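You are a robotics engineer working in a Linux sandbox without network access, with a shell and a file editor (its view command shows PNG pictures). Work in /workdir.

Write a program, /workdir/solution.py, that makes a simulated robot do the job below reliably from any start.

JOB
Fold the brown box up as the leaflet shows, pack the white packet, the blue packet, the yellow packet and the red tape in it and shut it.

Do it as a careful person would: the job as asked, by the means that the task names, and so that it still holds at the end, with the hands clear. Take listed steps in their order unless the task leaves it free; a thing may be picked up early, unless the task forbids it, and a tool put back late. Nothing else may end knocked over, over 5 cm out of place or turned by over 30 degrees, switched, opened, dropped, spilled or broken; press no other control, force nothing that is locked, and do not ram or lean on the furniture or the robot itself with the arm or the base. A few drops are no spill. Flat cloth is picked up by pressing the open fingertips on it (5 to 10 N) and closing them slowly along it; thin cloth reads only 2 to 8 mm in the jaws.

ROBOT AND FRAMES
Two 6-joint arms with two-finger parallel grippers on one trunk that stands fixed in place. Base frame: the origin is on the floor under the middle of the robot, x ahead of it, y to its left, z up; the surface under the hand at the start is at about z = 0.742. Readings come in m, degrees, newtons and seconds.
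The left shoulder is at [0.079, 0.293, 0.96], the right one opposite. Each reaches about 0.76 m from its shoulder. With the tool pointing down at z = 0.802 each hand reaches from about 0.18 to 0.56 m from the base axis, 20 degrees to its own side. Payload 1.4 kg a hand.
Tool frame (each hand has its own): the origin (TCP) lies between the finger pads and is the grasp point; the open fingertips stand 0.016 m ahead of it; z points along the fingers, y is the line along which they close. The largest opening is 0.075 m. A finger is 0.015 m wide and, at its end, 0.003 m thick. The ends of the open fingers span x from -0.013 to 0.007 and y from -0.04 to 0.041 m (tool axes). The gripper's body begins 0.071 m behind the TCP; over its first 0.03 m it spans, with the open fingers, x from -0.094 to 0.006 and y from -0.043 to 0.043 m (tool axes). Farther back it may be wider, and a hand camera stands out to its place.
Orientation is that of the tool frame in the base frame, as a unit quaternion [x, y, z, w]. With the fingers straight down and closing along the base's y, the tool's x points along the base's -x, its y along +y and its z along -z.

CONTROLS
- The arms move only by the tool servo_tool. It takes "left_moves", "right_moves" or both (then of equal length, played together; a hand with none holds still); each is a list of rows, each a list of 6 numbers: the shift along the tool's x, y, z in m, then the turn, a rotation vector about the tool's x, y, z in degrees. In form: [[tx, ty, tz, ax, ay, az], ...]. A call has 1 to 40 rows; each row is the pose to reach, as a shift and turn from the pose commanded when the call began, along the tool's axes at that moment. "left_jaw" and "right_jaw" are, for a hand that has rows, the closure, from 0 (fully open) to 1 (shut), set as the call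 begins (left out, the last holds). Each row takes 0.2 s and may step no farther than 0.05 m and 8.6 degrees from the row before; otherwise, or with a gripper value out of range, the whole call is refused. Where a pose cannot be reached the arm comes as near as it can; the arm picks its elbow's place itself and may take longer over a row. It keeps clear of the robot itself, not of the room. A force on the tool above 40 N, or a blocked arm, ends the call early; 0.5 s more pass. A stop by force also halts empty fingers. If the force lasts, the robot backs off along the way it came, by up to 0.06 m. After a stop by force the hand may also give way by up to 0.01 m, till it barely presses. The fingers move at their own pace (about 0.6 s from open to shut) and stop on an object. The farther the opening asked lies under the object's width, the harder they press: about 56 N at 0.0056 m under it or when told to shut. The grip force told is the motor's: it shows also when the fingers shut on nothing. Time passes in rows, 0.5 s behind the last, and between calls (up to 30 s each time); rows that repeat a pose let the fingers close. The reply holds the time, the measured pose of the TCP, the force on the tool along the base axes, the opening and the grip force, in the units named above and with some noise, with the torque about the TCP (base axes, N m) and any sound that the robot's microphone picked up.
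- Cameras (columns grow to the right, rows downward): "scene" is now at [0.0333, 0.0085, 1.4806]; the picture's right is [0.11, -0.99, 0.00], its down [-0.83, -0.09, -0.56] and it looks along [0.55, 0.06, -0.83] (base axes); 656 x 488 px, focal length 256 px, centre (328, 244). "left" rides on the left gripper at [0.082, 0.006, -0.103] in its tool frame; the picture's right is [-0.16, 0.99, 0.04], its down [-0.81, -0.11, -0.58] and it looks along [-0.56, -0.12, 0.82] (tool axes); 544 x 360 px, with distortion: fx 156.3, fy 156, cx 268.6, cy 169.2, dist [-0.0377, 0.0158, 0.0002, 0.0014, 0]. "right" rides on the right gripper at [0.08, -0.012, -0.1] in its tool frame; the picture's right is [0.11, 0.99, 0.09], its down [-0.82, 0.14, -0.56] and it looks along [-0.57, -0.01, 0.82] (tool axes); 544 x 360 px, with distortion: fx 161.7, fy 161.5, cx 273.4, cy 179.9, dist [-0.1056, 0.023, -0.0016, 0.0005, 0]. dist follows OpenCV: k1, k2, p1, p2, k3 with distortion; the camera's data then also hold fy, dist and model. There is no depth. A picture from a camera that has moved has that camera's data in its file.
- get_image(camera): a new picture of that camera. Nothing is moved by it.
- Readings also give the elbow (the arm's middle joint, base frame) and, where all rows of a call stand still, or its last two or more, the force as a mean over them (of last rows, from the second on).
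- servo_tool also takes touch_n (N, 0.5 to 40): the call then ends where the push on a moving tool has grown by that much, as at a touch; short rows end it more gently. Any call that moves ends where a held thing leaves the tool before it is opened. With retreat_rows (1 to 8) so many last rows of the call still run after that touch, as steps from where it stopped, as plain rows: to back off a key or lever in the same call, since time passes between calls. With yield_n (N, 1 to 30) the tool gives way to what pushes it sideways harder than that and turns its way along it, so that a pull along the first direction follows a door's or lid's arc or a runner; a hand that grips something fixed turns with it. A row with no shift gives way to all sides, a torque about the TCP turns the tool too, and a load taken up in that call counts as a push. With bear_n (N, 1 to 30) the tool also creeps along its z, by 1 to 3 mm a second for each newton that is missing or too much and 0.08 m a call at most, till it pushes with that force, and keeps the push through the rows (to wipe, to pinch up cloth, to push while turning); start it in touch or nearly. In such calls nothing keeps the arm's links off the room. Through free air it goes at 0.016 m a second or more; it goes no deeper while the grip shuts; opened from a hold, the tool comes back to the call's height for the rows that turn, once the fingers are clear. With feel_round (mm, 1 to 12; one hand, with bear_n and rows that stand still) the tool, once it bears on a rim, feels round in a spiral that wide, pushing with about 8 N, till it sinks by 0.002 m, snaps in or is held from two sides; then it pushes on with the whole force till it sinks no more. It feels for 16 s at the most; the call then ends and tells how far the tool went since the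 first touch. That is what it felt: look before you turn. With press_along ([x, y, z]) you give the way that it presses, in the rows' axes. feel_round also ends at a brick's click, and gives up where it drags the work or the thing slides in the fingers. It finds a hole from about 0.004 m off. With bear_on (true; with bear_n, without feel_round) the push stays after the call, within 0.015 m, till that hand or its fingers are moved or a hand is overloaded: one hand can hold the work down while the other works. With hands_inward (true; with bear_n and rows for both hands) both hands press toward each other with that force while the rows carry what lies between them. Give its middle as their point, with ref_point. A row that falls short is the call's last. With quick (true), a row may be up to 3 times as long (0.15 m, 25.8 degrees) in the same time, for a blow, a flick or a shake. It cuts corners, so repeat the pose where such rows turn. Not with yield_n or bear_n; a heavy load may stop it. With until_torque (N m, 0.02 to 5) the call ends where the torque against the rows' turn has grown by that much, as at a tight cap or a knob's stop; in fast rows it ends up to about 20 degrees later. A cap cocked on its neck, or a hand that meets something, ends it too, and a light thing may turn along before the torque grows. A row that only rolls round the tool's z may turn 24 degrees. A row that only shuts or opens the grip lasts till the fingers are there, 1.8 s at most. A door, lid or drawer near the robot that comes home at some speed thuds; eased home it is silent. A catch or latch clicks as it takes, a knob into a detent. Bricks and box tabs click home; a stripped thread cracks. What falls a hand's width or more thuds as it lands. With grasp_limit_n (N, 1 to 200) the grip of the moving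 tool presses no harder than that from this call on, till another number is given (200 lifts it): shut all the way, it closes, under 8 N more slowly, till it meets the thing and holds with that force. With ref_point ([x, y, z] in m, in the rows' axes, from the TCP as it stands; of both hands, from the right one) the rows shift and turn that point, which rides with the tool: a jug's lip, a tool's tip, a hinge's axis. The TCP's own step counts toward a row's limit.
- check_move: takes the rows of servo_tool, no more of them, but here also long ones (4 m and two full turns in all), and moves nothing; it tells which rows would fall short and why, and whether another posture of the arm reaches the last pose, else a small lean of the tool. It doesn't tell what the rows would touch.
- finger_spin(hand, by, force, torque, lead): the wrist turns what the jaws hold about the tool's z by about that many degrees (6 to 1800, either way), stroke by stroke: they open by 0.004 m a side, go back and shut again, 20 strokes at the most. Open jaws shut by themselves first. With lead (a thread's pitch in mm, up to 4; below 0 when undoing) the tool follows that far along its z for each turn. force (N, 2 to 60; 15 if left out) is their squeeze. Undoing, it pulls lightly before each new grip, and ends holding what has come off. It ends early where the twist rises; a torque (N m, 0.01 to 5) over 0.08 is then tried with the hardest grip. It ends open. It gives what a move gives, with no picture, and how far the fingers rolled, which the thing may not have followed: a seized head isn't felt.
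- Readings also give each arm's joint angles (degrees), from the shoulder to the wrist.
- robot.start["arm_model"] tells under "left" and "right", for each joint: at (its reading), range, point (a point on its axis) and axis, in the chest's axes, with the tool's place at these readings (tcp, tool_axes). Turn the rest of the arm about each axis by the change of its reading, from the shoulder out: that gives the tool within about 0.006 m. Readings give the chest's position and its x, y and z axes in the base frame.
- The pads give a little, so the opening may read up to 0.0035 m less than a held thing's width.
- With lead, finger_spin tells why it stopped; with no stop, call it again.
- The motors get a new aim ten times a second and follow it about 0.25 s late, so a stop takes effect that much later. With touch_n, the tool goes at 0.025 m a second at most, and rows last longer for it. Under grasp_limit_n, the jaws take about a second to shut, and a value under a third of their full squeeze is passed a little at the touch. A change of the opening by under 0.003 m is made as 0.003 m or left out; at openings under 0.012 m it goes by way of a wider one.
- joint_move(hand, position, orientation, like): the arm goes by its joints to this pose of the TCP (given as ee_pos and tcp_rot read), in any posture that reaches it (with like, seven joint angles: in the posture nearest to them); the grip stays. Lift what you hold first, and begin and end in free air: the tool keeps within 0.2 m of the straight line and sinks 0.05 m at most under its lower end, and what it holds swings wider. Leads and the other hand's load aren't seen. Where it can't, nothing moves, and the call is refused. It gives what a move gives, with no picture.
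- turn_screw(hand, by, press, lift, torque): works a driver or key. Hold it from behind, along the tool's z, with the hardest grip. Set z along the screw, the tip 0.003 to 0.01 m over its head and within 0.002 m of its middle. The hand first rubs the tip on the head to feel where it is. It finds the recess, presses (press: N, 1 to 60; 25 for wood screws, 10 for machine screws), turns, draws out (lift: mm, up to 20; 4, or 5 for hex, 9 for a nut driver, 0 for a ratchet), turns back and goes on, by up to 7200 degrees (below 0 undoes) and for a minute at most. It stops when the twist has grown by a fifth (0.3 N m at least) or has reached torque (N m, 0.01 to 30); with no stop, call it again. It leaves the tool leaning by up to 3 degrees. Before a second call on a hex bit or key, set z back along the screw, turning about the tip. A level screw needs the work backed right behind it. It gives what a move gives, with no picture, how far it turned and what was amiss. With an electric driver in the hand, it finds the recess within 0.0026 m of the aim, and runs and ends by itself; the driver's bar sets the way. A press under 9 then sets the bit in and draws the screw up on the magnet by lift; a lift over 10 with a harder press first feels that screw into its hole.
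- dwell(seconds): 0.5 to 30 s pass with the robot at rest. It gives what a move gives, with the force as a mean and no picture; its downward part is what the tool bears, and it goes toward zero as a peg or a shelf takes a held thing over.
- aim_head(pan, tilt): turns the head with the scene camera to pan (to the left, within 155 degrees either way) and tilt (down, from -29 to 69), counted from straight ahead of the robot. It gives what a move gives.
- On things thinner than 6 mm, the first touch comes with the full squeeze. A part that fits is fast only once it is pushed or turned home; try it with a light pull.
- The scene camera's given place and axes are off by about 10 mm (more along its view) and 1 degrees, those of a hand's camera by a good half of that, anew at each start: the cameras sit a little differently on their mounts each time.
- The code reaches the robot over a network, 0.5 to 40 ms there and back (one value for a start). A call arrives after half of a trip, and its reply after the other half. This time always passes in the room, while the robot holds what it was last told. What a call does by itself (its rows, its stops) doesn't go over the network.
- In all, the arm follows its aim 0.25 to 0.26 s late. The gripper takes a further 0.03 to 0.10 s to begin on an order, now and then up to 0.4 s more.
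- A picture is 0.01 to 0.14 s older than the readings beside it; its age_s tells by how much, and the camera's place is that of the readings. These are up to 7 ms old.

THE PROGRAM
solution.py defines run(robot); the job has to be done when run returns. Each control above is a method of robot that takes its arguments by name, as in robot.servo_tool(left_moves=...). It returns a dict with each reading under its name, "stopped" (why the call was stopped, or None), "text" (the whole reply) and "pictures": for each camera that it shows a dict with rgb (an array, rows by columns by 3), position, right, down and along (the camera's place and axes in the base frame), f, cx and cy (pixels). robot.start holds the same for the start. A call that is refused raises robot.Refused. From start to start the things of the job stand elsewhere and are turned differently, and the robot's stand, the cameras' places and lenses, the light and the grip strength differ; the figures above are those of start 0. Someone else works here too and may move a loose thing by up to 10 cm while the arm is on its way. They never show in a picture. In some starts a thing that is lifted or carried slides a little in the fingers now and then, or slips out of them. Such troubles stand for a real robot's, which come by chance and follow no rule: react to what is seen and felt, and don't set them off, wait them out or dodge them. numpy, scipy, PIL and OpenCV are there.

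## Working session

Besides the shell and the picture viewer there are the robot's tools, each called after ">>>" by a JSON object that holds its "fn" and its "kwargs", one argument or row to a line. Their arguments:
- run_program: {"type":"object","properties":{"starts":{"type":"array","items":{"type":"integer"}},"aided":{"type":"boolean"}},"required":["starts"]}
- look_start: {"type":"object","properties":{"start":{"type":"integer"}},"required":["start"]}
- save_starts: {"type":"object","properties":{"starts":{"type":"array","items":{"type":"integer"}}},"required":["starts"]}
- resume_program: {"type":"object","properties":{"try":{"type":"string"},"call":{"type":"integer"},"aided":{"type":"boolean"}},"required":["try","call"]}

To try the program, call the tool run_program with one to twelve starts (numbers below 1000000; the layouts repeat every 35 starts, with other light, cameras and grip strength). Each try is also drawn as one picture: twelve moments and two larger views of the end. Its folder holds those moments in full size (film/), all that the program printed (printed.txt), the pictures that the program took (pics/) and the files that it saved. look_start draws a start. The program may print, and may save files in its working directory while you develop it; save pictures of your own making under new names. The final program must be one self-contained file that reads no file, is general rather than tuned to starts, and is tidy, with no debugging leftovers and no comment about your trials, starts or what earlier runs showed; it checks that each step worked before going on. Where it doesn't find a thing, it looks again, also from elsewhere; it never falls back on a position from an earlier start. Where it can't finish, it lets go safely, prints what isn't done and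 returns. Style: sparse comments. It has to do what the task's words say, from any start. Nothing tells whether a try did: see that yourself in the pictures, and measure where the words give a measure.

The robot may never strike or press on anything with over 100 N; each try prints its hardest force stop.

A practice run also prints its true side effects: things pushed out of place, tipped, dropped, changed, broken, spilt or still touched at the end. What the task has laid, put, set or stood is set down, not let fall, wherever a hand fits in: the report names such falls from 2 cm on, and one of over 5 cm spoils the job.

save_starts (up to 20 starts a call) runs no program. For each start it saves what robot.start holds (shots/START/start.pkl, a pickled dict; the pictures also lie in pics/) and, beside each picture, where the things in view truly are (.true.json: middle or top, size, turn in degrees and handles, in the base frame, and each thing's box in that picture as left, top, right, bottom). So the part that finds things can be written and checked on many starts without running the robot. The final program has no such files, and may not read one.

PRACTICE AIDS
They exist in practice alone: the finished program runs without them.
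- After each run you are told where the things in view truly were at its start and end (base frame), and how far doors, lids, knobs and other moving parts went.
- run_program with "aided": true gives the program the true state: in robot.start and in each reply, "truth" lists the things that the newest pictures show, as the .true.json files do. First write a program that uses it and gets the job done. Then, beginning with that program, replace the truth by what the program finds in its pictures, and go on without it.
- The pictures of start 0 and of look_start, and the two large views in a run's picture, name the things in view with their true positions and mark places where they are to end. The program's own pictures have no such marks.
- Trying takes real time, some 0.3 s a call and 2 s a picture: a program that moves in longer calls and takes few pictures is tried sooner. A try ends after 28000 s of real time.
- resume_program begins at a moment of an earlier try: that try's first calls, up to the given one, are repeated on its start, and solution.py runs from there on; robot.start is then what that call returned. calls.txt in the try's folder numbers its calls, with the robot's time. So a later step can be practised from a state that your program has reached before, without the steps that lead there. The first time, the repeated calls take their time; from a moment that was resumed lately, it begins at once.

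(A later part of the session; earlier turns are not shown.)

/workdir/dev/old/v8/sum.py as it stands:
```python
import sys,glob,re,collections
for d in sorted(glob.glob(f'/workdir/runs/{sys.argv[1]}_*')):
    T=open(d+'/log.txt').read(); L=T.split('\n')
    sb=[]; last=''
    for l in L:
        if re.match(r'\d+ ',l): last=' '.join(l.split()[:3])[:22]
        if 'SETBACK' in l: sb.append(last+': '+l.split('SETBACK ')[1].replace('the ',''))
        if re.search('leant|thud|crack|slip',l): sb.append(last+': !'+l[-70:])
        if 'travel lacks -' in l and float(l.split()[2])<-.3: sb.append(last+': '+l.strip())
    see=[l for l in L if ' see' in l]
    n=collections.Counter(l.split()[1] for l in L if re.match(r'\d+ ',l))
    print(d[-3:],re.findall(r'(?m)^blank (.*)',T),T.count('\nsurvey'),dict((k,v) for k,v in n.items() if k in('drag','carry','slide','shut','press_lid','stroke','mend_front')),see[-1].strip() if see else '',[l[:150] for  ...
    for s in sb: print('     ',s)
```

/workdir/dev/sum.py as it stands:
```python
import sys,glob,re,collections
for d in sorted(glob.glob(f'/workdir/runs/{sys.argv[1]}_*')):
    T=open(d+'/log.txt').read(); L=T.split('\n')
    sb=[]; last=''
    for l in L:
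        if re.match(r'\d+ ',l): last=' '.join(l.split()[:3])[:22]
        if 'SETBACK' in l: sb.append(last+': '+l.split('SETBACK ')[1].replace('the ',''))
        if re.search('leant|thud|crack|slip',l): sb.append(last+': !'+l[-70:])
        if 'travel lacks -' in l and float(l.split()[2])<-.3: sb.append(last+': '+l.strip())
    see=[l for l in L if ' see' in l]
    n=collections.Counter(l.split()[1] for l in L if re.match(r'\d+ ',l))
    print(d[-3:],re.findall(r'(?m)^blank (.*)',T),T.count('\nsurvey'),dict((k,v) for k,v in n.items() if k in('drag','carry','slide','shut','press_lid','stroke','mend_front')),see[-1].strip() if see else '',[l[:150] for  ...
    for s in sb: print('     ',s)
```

```bash
cd /workdir/dev; ls; wc -l *.py | tail -50; cat b.sh; cat final.py; cat blind.txt; python3 sum.py 112
```

```text
aided.py
arm.py
b.sh
blind.txt
body.py
brief.py
build.py
carton.py
dbg.py
e1.py
e2.py
e3.py
e4.py
e_.py
eall.sh
ed.py
ends.py
final.py
fold.py
fs.py
i1.py
i2.py
i3.py
i4.py
i5.py
i6.py
i7.py
iall.sh
job.py
kin.py
last.sh
layouts.pkl
lint.py
log.txt
mall.sh
mock.py
mont.py
old
pack.py
plan.py
r1.py
r2.py
r3.py
r4.py
resume.txt
rig.py
s1.py
s2.py
s3.py
show.py
spot.py
st1.py
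sum.py
t1.py
t10.py
t11.py
t12.py
t13.py
t2.py
t3.py
t4.py
t5.py
t6.py
t7.py
t8.py
t9.py
top.py
track.py
vis.py
w1.py
watch.py
x1.py
x2.py
x3.py
x4.py
x5.py
x6.py
x7.py
    12 i3.py
    26 i4.py
    18 i5.py
    16 i6.py
    17 i7.py
   200 job.py
    93 kin.py
    25 lint.py
    44 mock.py
     8 mont.py
   197 pack.py
   272 plan.py
    10 r1.py
     5 r2.py
     7 r3.py
    18 r4.py
   132 rig.py
    23 s1.py
    11 s2.py
    19 s3.py
    15 show.py
   102 spot.py
    19 st1.py
    13 sum.py
     4 t1.py
    17 t10.py
     9 t11.py
     5 t12.py
     6 t13.py
    11 t2.py
     9 t3.py
    13 t4.py
    10 t5.py
     9 t6.py
     5 t7.py
    12 t8.py
     6 t9.py
    13 top.py
   247 track.py
   175 vis.py
    14 w1.py
   231 watch.py
    23 x1.py
     4 x2.py
    27 x3.py
     4 x4.py
     7 x5.py
    11 x6.py
     4 x7.py
  3290 total
cd /workdir/dev; python3 build.py kin arm body carton vis track spot rig plan watch fold pack job dbg $@ && python3 -m pyflakes /workdir/solution.py 2>/dev/null | head; python3 -c "import ast;ast.parse(open(\"/workdir/solution.py\").read())"
import re,sys,ast
out=[]
for f in 'kin arm body carton vis track spot rig plan watch fold pack job'.split():
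    t=open(f'/workdir/dev/{f}.py').read()
    t=re.sub(r'(?m)^from \w+ import \*\n','',t)
    t=re.sub(r'(?m)^.*  #D\n','',t)
    t=re.sub(r'(?m)^( *).*  #D (.*)$',r'\1\2',t)
    t=re.sub(r'(?m); self\.say\(.*\)$','',t)
    out.append(t.strip('\n'))
t='\n\n\n'.join(out)+'\n'
ast.parse(t)
assert not re.search(r'(?<!np\.)\blog\(|say\(|dbg|WHYS|\.why\b|#D',t)
open(sys.argv[1] if sys.argv[1:] else '/workdir/solution.py','w').write(t)
print(t.count('\n'),'lines')
527 530
218 [] 1 {'stroke': 24, 'drag': 3, 'carry': 4, 'shut': 1} 900 see2 0.77 bw=91 lid=90/94 flap=71/85! ['DONE 902 2079.9'] 
      74 stroke right: right hand was stopped
      92 stroke right: right hand was stopped
      426 roll_front l(0,0,-: inner wall jams
527 [] 1 {'stroke': 24, 'drag': 6, 'carry': 4, 'shut': 1} 887 see3 0.83 bw=92/88 lid=89/94 flap=106/85!?32 ['DONE 888 2176.0'] 
      162 stroke right: left hand was stopped
      181 stroke right: left hand was stopped
530 [] 1 {'stroke': 23, 'drag': 3, 'carry': 4, 'shut': 8} 975 see2 0.75 bw=57 lid=51/54 flap=47/47 Lw=112/96! ['END 975 Failed("the lid doesn\'t stay shut") {} [(\'work\', 2387), (\'close\', 2380)]', 'DONE 979 2330.9'] Not done: shut it (the lid doesn't stay shut).

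      116 stroke right: right hand was stopped
541 [] 1 {'stroke': 20, 'drag': 6, 'carry': 8, 'slide': 1} 785 see2 0.77 ["END 787 Failed('no hand gets at the red tape or the white packet or the yellow packet') {'reach': 341320, 'things': 312591, 'leaflet': 1112, 'plate': ", 'DONE 787 0'] Not done: pack it, shut it (no hand gets at the red tape or the white packet or the yellow packet).

      60 stroke left: right hand was stopped
      113 stroke left: right hand was stopped
542 [] 1 {'stroke': 17, 'carry': 10, 'drag': 5, 'slide': 5, 'shut': 1} 850 see3 0.80 bw=91/88 lid=90/94 flap=71/85! ['DONE 851 1844.4'] 
      682 carry red: red tape is not carried off
      747 slide yellow: yellow packet doesn't follow finger
556 [] 1 {'stroke': 24, 'drag': 4, 'carry': 5, 'shut': 1} 765 see2 0.76 bw=94/88 lid=88/94 flap=107/85!?32 Rw=84/95! ['DONE 766 1646.3'] 
558 [] 1 {'stroke': 18, 'drag': 6, 'carry': 7, 'slide': 4, 'shut': 1} 832 see2 0.79 bw=91/88 lid=90/94 flap=102/85! ['DONE 833 1881.0'] 
      270 carry red: red tape is not carried off
576 [] 1 {'stroke': 22, 'drag': 9, 'carry': 8, 'slide': 2, 'shut': 8} 1102 see2 0.66 bw=35 lid=71/75 flap=37/36 ['END 1102 Failed("the lid doesn\'t stay shut") {} [(\'work\', 2387), (\'close\', 2380)]', 'DONE 1106 2542.8'] Not done: shut it (the lid doesn't stay shut).

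      53 stroke left: right hand was stopped
      144 stroke right: right hand was stopped
```

```bash
cd /workdir/dev; cat job.py; cat pack.py
```

```text
from pack import *

# ---------------------------------------------------------------- the job

PACKING = ("red tape", "white packet", "blue packet", "yellow packet")


class Job(Packer):
    working = ()  # the creases that a mishap may have changed

    def possible(self, moves, pose, without=(), demand=0.3):
        """Whether the moves would have roomy ways with the box at a pose."""
        kept, self.demand, self.ignored = (self.box, self.things), demand, without
        self.place(Carton(pose, self.box.angles))
        try:
            for move, *arguments in moves:
                ways = next(move(*arguments))
                if move == self.carry:
                    self.things[arguments[0]] = self.things[arguments[0]].moved(ways[0].motion)
            return True
        except NoWay:
            return False
        finally:
            (self.box, self.things), self.demand, self.ignored = kept, 0.0, ()

    def act(self, move, *arguments):
        steps = move(*arguments)
        self.planned(move, arguments, next(steps))  #D next(steps)
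        try:
            next(steps, None)
            self.setbacks = 0
        except (NoWay, Setback) as setback:  #D except (NoWay, Setback):
            log('  SETBACK', setback)  #D
            self.setbacks += 1
            self.withdraw()
            self.watch({name: self.box.angles[name] for name in self.working}, still=True)
            self.park(*self.arms)
            self.watch({name: self.box.angles[name] for name in self.working})

    def do(self, *move, then=()):
        """Makes a move; first brings the box to where it, and if possible the later ones, can be made."""
        for _ in range(8):
            try:
                for later, *arguments in then:
                    next(later(*arguments))
                return self.act(*move)
            except NoWay as lack:
                log('  no way', lack, WHYS); WHYS.clear()  #D
                if not any(self.make_way([move, *then], demand) for demand in (0.3, 0.05)):
                    if not then:
                        raise
                    then = ()
        raise Failed("the box doesn't get to a place where it can be worked on")

    def make_way(self, moves, demand=0.3):
        """Slides the box to where the moves can be made, and first takes the things out of its way."""
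        for course, swept in self.courses():
            blocking = self.blocking(swept)
            clearing = [(self.carry, name, partial(self.spots, swept=swept)) for name in blocking]
            if self.possible(moves, course[-1], blocking, demand) and self.possible([(self.drag, course)], course[0], blocking, demand) \
                    and self.possible(clearing, course[0], demand=0.0):
                log('  course', six(course[-1])[[0, 1, 5]], blocking)  #D
                with suppress(NoWay):
                    for move in clearing:
                        self.act(*move)
                    if not self.blocking(swept):
                        self.act(self.drag, course)
                return True
        return False

    def centre(self):
        """Slides the box to a handier place, if there is one."""
        for course, swept in self.courses():
            if self.awkwardness(course[-1]) < self.awkwardness(course[0]) - 0.04:
                if not self.blocking(swept) and self.possible([(self.drag, course)], course[0]):
                    return self.act(self.drag, course)

    def crease(self, name, enough, held):
        self.working = [name]
        for _ in range(18):
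            angle = self.box.crease(name)[2]
            if angle >= enough * (1 - 0.05 * self.whim):
                self.whim = 0
                return
            move = self.fold_ear if "ear" in name else self.lay_over if angle > 58 and name in SIDES else self.stroke, name, held
            if self.whim > 0.7 and angle < 58:
                self.make_way([move])
            self.do(*move)
            self.whim = min(self.whim + 0.4, 1.2) if self.box.crease(name)[2] < angle + 4 else 0
        raise Failed(f"the {name} doesn't stay folded")

    def front(self):
        mends = [(self.lock_front, 0), (self.mend_front,), (self.lock_front, -45), (self.lock_front, 45)]
        pressed = False
        for tries in range(14):
            self.working = STANDING
            wall, bend = self.box.angles["front wall"], self.box.angles["wall top"] + self.box.angles["inner wall"]
            if bend > 160:
                if self.clicks >= 2 and pressed or not mends:
                    return
                pressed = self.lock_front in mends[0]
                self.do(*mends.pop(0))
            elif bend > 42:
                self.do(self.roll_front)
            elif wall > 26:
                self.do(self.crease_top)
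            else:
                self.crease("inner wall", min(10 + 3 * tries, 19), 50)
                self.working = STANDING
                self.do(self.raise_front)
        raise Failed("the front wall doesn't lock")

    def prepare(self):
        for arm in self.arms:
            self.jump(arm, arm.forward(np.r_[arm.inverse(arm.read)[0][0], arm.inverse(self.parked(arm))[0][1:]]))
            self.jump(arm, self.parked(arm))
        if not any(self.survey() for _ in range(3)):
            raise Failed("the cameras don't agree on the blank")
        self.census()

    def fold_tray(self):
        sides = SIDES[::1 if self.box.pose[0, 3] < 0.39 else -1]
        for side in sides[::1 if self.possible([(self.stroke, sides[0], 150)], self.box.pose, demand=0.0) else -1]:
            self.crease(side, 83, 150)
            self.centre()
        for ear in ("left front", "right front", "left back", "right back"):
            self.crease(ear + " ear", 77, 150)
        self.front()

    def fold_lid(self):
        self.centre()
        for side in ("left", "right"):
            self.crease(side + " wing", 89, 165)
        self.crease("flap", 45, 97)
        self.working = COVER
        for _ in range(4):
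            self.do(self.raise_back, then=[(self.shut,)])
            if self.box.angles["back wall"] > 28:
                return
        raise Failed("the back wall doesn't come up")

    def pack(self):
        self.working, made = (), []
        for _ in range(40):
            if missing := self.census():
                raise Failed("not found: the " + ", the ".join(missing))
            loose = [name for name in PACKING if not self.packed(self.things[name])]
            for name in self.unsettled - set(loose):
                self.unsettled.remove(name)
                with suppress(NoWay):
                    self.act(self.carry, name, self.slots)
                break
            else:
                if not loose:
                    return
                self.pack_one(loose, made)
        raise Failed("the things don't get into the box")

    def pack_one(self, loose, made):
        """Takes one of the things into the box, or else nearer to it."""
        moves = [(self.carry, name, places) for places in (self.slots, self.spots) for name in loose] + [(self.slide, name) for name in loose]
        moves = [move for move in moves if made.count(move) < (2 if self.spots in move else 10)]
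        for move in moves:
            with suppress(NoWay):
                self.act(*move)
                return made.append(move)
        if not any(self.make_way([move], 0.15) for move in moves):
            raise Failed("no hand gets at the " + " or the ".join(loose))

    def close(self):
        self.working, pressed = COVER, False
        for left in range(8, -1, -1):
            total = self.box.angles["back wall"] + self.box.angles["lid"]
            tucked = self.box.angles["flap"] > (45 if total > 174 else 78)
            if tucked and total > (174 if pressed else 179):
                return
            pressed = tucked and total > 166
            if left:
                self.do(self.press_lid if pressed else self.shut)
        raise Failed("the lid doesn't stay shut")

    def work(self):
        stages = {"find the box": self.prepare, "fold its walls": self.fold_tray, "fold its lid": self.fold_lid,
                  "pack it": self.pack, "shut it": self.close}
        try:
            for task in list(stages):
                stages[task]()
                del stages[task]
        except Exception as trouble:
            self.ended(trouble)  #D
            print(f"Not done: {', '.join(stages)} ({trouble}).")
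        if self.table is not None:
            with suppress(Failed, self.robot.Refused):
                if stages:
                    self.withdraw()
                self.park(*self.arms)


def run(robot):
    Job(robot).work()
from fold import *

# ---------------------------------------------------------------- moving things

HANDY = np.array([0.42, -0.02])  # where both arms get at the box best


class Packer(Folder):
    def free(self, thing):
        """The room around a thing on the table."""
        others = np.vstack([self.clutter({thing.name}), self.box.cloud(), self.leaflet])
        return min(cdist(thing.cloud[::3, :2], others[:, :2]).min(), self.on_table(thing.cloud))

    def slots(self, thing):
        """Places for a thing in the free quarters of the box, with their costs."""
        others, places = self.clutter({thing.name}), []
        for corner, spin in product(corners(*INSIDE.T, [0])[:, :2], range(0, 360, 30 if thing.round else 90)):
            half = np.sign(corner) * np.roll(thing.size[:2], spin // 90) / 2
            inner, outer = INSIDE.mean(0) + half + 3 * np.sign(corner), corner - half
            for shares in product((0.6, 0), repeat=2):
                pose = self.box.pose @ frame(np.r_[inner + shares * (outer - inner), CARD / 2] * MM, turn(spin * UP))
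                if cdist(thing.moved(pose @ invert(thing.pose)).cloud, others).min() > 0.005:
                    places.append((-0.3 * sum(shares), pose))
        return places

    def spots(self, thing, swept=()):
        """Free places for a thing on the table, some within either arm's reach, with their costs."""
        def reach(arm, pose):
            return np.linalg.norm((pose[:3, 3] - arm.points[0])[:2])

        packers = self.arms if swept else [min(self.arms, key=lambda arm: reach(arm, self.box.pose) - 0.06 * (arm is self.left))]
        disc, places = Thing(thing.name, np.eye(4), (72, 72, 20)), []
        for place in corners(np.arange(0.05, 0.5, 0.025), np.arange(0.36, -0.37, -0.025), [0]):
            pose = self.table @ frame(place)
            clear = pose[0, 3] > 0.21 and all(cdist([pose[:2, 3]], points[:, :2]).min() > 0.055 for points in swept)
            if clear and self.free(disc.moved(pose)) > 0.01:
                places.append((10 * max(min(reach(arm, pose) for arm in packers), 0.42, 0.74 - pose[0, 3]) - 5 * place[1], pose))
        places.sort(key=lambda entry: entry[0])
        chosen = {k for arm in self.arms for k in [k for k, (_, pose) in enumerate(places) if reach(arm, pose) < 0.66][:16]}
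        return [(places[k][0], places[k][1] @ frame(axes=turn(spin * UP))) for k in chosen for spin in range(0, 360, 30)]

    def carries(self, thing, places):
        """Ways to take a thing by two of its sides and set it down at one of the places."""
        def take(grip):
            stance = grip.at(thing.pose[:3, 3] + 0.004 * UP, opening=min(grip.width + grip.play, 0.075))
            stance = stance.shifted(grip.axes[:, 2] * [1, 1, 0] * grip.ahead)
            return [stance.shifted(0.045 * UP), stance, stance.but(opening=grip.width).shifted(lift)]

        def put(way):
            end = grip.path[1].but(pose=way.motion @ grip.path[1].pose, opening=grip.width + 0.007)
            aside, (length, angle) = np.cross(UP, (end.pose - grip.path[1].pose)[:3, 3]) * way.bow, gap(end.pose, grip.path[1].pose)
            over = [grip.path[2].but(pose=frame(aside * sind(180 * share)) @ blend(grip.path[2].pose, end.shifted(lift).pose, share))
                    for share in np.linspace(0, 1, 3 + int(max(length / 0.035, angle / 25)))]
            return [*over, end.shifted(lift / 2), end]

        def passes(pose, bow):
            """Whether the thing itself keeps clear of what stands higher than it is carried."""
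            shares, line = np.linspace(0, 1, 20)[:, None], (pose - thing.pose)[:3, 3]
            rooms = tall.query(thing.pose[:3, 3] + lift + shares * line + np.sin(np.pi * shares) * np.cross(UP, line) * bow)[0]
            return rooms.min() >= min(rooms[0] - 0.002, rooms[-1] - 0.002, 0.045)

        standing = np.vstack([self.leaflet, self.box.cloud()])
        tall = KDTree(standing[standing[:, 2] > self.box.pose[2, 3] + 0.064])
        lift, grips = (self.box.pose[2, 3] + 0.068 - thing.pose[2, 3]) * UP, []
        for arm, spin, lean, play in product(self.arms, range(0, 360, 30 if thing.round else 90), (0, 14, 24, 34, 44), (0.024, 0.011)):
            width = thing.size[1 - spin // 90 % 2] * MM
            grips.append(Poke(arm=arm, axes=thing.pose[:3, :3] @ turn(spin * UP) @ turn(-lean * EY) @ DOWN, width=width, play=play, lean=lean,
                              dbg=(spin, lean),  #D
                              ahead=0.005 if lean < 40 else -0.012, cost=lean / 60 + 10 * width - 50 * play))
        cheap = min((cost for cost, _ in places), default=0) + 0.5
        ends = [(cost + 2 * abs(bow), pose, bow) for cost, pose in places for bow in (0, -0.15, 0.15, -0.3, 0.3)
                if (not bow or abs(bow) * gap(pose, thing.pose)[0] > 0.07) and passes(pose, bow)]
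        for tier in ([end for end in ends if end[0] < cheap], [end for end in ends if end[0] >= cheap]):
            tried = []
            for grip in self.ranked(grips, take, {thing.name, "floor"}):
                tried.append((grip.arm, grip.lean))
                if tried.count(tried[-1]) <= 4:
                    ways = [Poke(arm=grip.arm, grip=grip, motion=pose @ invert(thing.pose), cost=cost, bow=bow) for cost, pose, bow in tier]
                    ways = (way for way in self.random.permutation(ways) if way.arm.solve(way.motion @ grip.path[1].pose)[1] > 1)
                    yield from self.ranked(list(islice(ways, 80)), put, {thing.name, "floor"})

    def carry(self, name, places):
        """Takes a thing to one of the places that a function gives for it."""
        way = first(self.carries(self.things[name], places(self.things[name])), "the " + name)
        yield way, way.grip

        def holding():
            return abs(arm.opening - way.grip.width) < 0.006

        def set_down(stance):
            self.move({arm: stance.shifted(-0.002 * UP).pose}, speed=0.05, wait=1); self.say('set', arm)
            self.go(arm, stance, grasp_limit_n=200, wait=2)
            self.go(arm, stance.shifted(0.066 * UP), speed=0.06)

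        arm, before = way.arm, self.things[name].pose
        self.park(self.other(arm))
        self.travel(arm, way.grip.path[0])
        if name not in self.watch(still=True) and not self.setbacks:
            raise Setback(f"the {name} is not seen under the hand")
        if np.any(np.greater(gap(before, self.things[name].pose), (0.008, 10))):
            return
        motion = self.things[name].pose @ invert(before)
        above, start, raised = (stance.but(pose=motion @ stance.pose) for stance in way.grip.path)
        self.go(arm, above, start.shifted(0.024 * UP))
        self.settle(arm, arm.goal)
        self.go(arm, start.but(pose=frame(-0.024 * UP) @ arm.goal), speed=0.04, wait=1); self.say('down', arm)
        if arm.pose[2, 3] > start.pose[2, 3] + 0.008:
            raise Setback(f"the fingers came down on the {name}")
        self.go(arm, start, jaws={arm: 0}, grasp_limit_n=10, wait=6); self.say('grip', arm)
        self.unsettled.add(name)
        for leg in ([raised], way.path[1:-2], way.path[-2:-1]):
            if not holding() or self.move({arm: [stance.pose for stance in leg]}, speed=0.06, wait=1)["stopped"]:
                if holding():
                    self.move({arm: [frame((raised.pose - arm.pose)[2, 3] * UP) @ arm.pose, raised.pose]}, speed=0.06)
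                if holding():
                    set_down(start)
                raise Setback(f"the {name} is not carried off")
            self.say('leg', arm)  #D
        set_down(way.path[-1])
        self.unsettled.remove(name)
        self.things[name] = self.things[name].moved(way.motion @ invert(motion))
        self.watch()

    def slide(self, name):
        """Draws a thing that is too far off to be gripped nearer, with a fingertip on its top or hooked behind it."""
        def path(way):
            stance = way.at(way.place, 0 if thing.round else 4)
            end = stance.but(pose=frame(way.shift) @ stance.pose, push=stance.push[:3] - 0.5 * stance.push[2] * unit(way.shift))
            return [stance.shifted(0.03 * UP), stance, end, end.shifted(0.03 * UP)]

        thing, ways = self.things[name], []
        arms = [arm for arm in self.arms if np.linalg.norm(arm.points[0] - thing.pose[:3, 3]) > 0.45]
        for arm, swerve, length, hook in product(arms, (0, -25, 25, -50, 50), (0.09, 0.05), [0] if thing.round else (0, 12, 24)):
            shift = turn(swerve * UP) @ unit((arm.points[0] - thing.pose[:3, 3]) * [1, 1, 0]) * length
            if min(self.free(thing.moved(frame(shift * share))) for share in (0.25, 0.5, 0.75, 1)) > min(self.free(thing) - 0.002, 0.008):
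                behind = hook + 0.5 / np.max(np.abs(unit(shift) @ thing.pose[:3, :3]) / thing.size) if hook else -4
                place = thing.pose[:3, 3] + ((thing.size[2] - 8 * thing.round) * UP - behind * unit(shift)) * MM
                for way in self.pokes(place, (35, 45, 55, 62, 68), (0, -90, 90), arms=[arm]):
                    way.shift, way.cost = shift, (way.cost + 7 / hook if hook else 4 * way.cost) + abs(swerve) / 60 - 10 * length
                    ways.append(way)
        way = first(self.ranked(ways, path, {name}), "the " + name)
        yield way

        self.park(self.other(way.arm))
        self.land(way.arm, *way.path[:2]); self.say('on', way.arm)
        self.go(way.arm, way.path[2], speed=0.03); self.say('slid', way.arm)
        self.leave(way.arm, way.path[3])
        self.things[name] = thing.moved(frame(way.shift))
        if name in self.watch() and gap(thing.pose, self.things[name].pose)[0] < 0.02:
            raise Setback(f"the {name} doesn't follow the finger")

    def awkwardness(self, pose):
        return np.linalg.norm(pose[:2, 3] - HANDY) + 0.002 * gap(pose, frame(axes=turn(180 * UP)))[1]

    def blocking(self, swept):
        """The things that the box would come too near to on its way."""
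        middles = np.array([thing.pose[:2, 3] for thing in self.things.values()]).reshape(-1, 2)
        now, least = (cdist(middles, points[:, :2]).min(1) for points in (swept[0], np.vstack(swept)))
        return [name for name, near in zip(self.things, least < np.minimum(now - 0.003, 0.05)) if near and not self.packed(self.things[name])]

    def courses(self):
        """Courses on which the box could slide elsewhere, handiest end first, each with what it sweeps."""
        start, found = self.box.pose, []
        shape = apply(invert(start), self.box.cloud()[::3])
        front = apply(invert(self.table), self.leaflet)[:, 0].min()
        for x, y, yaw in product(np.arange(0.1, 0.25, 0.02), np.arange(-0.04, 0.29, 0.03), range(-24, 33, 8)):
            end = self.table @ frame([x, y, CARD / 2 * MM], turn((180 + yaw) * UP))
            local = apply(invert(self.table) @ end, shape)
            if local[:, 0].max() > front - 0.012 or local[:, 1].max() > TABLE[2, 1] * MM or np.all(np.less(gap(start, end), (0.012, 5))):
                continue
            course = [blend(start, end, share) for share in np.linspace(0, 1, 4)]
            swept = [apply(pose, shape) for pose in course]
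            found.append((self.awkwardness(end) + gap(start, end)[0] / 4 + 0.08 * len(self.blocking(swept)), course, swept))
        return [entry[1:] for entry in sorted(found, key=lambda entry: entry[0])]

    def drag(self, course):
        """Slides the box by one of its raised sides."""
        def path(way):
            grip = way.around(self.box.bent({way.name: way.tilt}), way.name, 30)
            moved = [grip.but(pose=pose @ invert(course[0]) @ grip.pose, box=Carton(pose, grip.box.angles)) for pose in course]
            start, end = grip.but(opening=0.04), moved[-1].but(opening=0.04)
            return [start.backed(0.05), start, *moved, end, end.backed(0.05)]

        ways = [Straddle(**vars(way), name=name) for name in SIDES if self.box.angles[name] > 45
                for way in self.straddles(name, (0, -40, 40), (0, -15, 15, -30, 30), np.minimum(self.box.angles[name] + np.array([15, 5]), 90))]
        way = first(self.ranked(ways, path, SIDES), "the box's sides")
        yield way

        self.park(self.other(way.arm))
        self.travel(way.arm, way.path[0])
        self.go(way.arm, way.path[1])
        self.go(way.arm, way.path[2], wait=3); self.say('pinched', way.arm)
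        self.go(way.arm, *way.path[3:-2], speed=0.05); self.say('dragged', way.arm)
        self.place(Carton(course[-1], self.box.angles))
        self.go(way.arm, way.path[-2], wait=2)
        self.go(way.arm, way.path[-1])
        self.watch()
```

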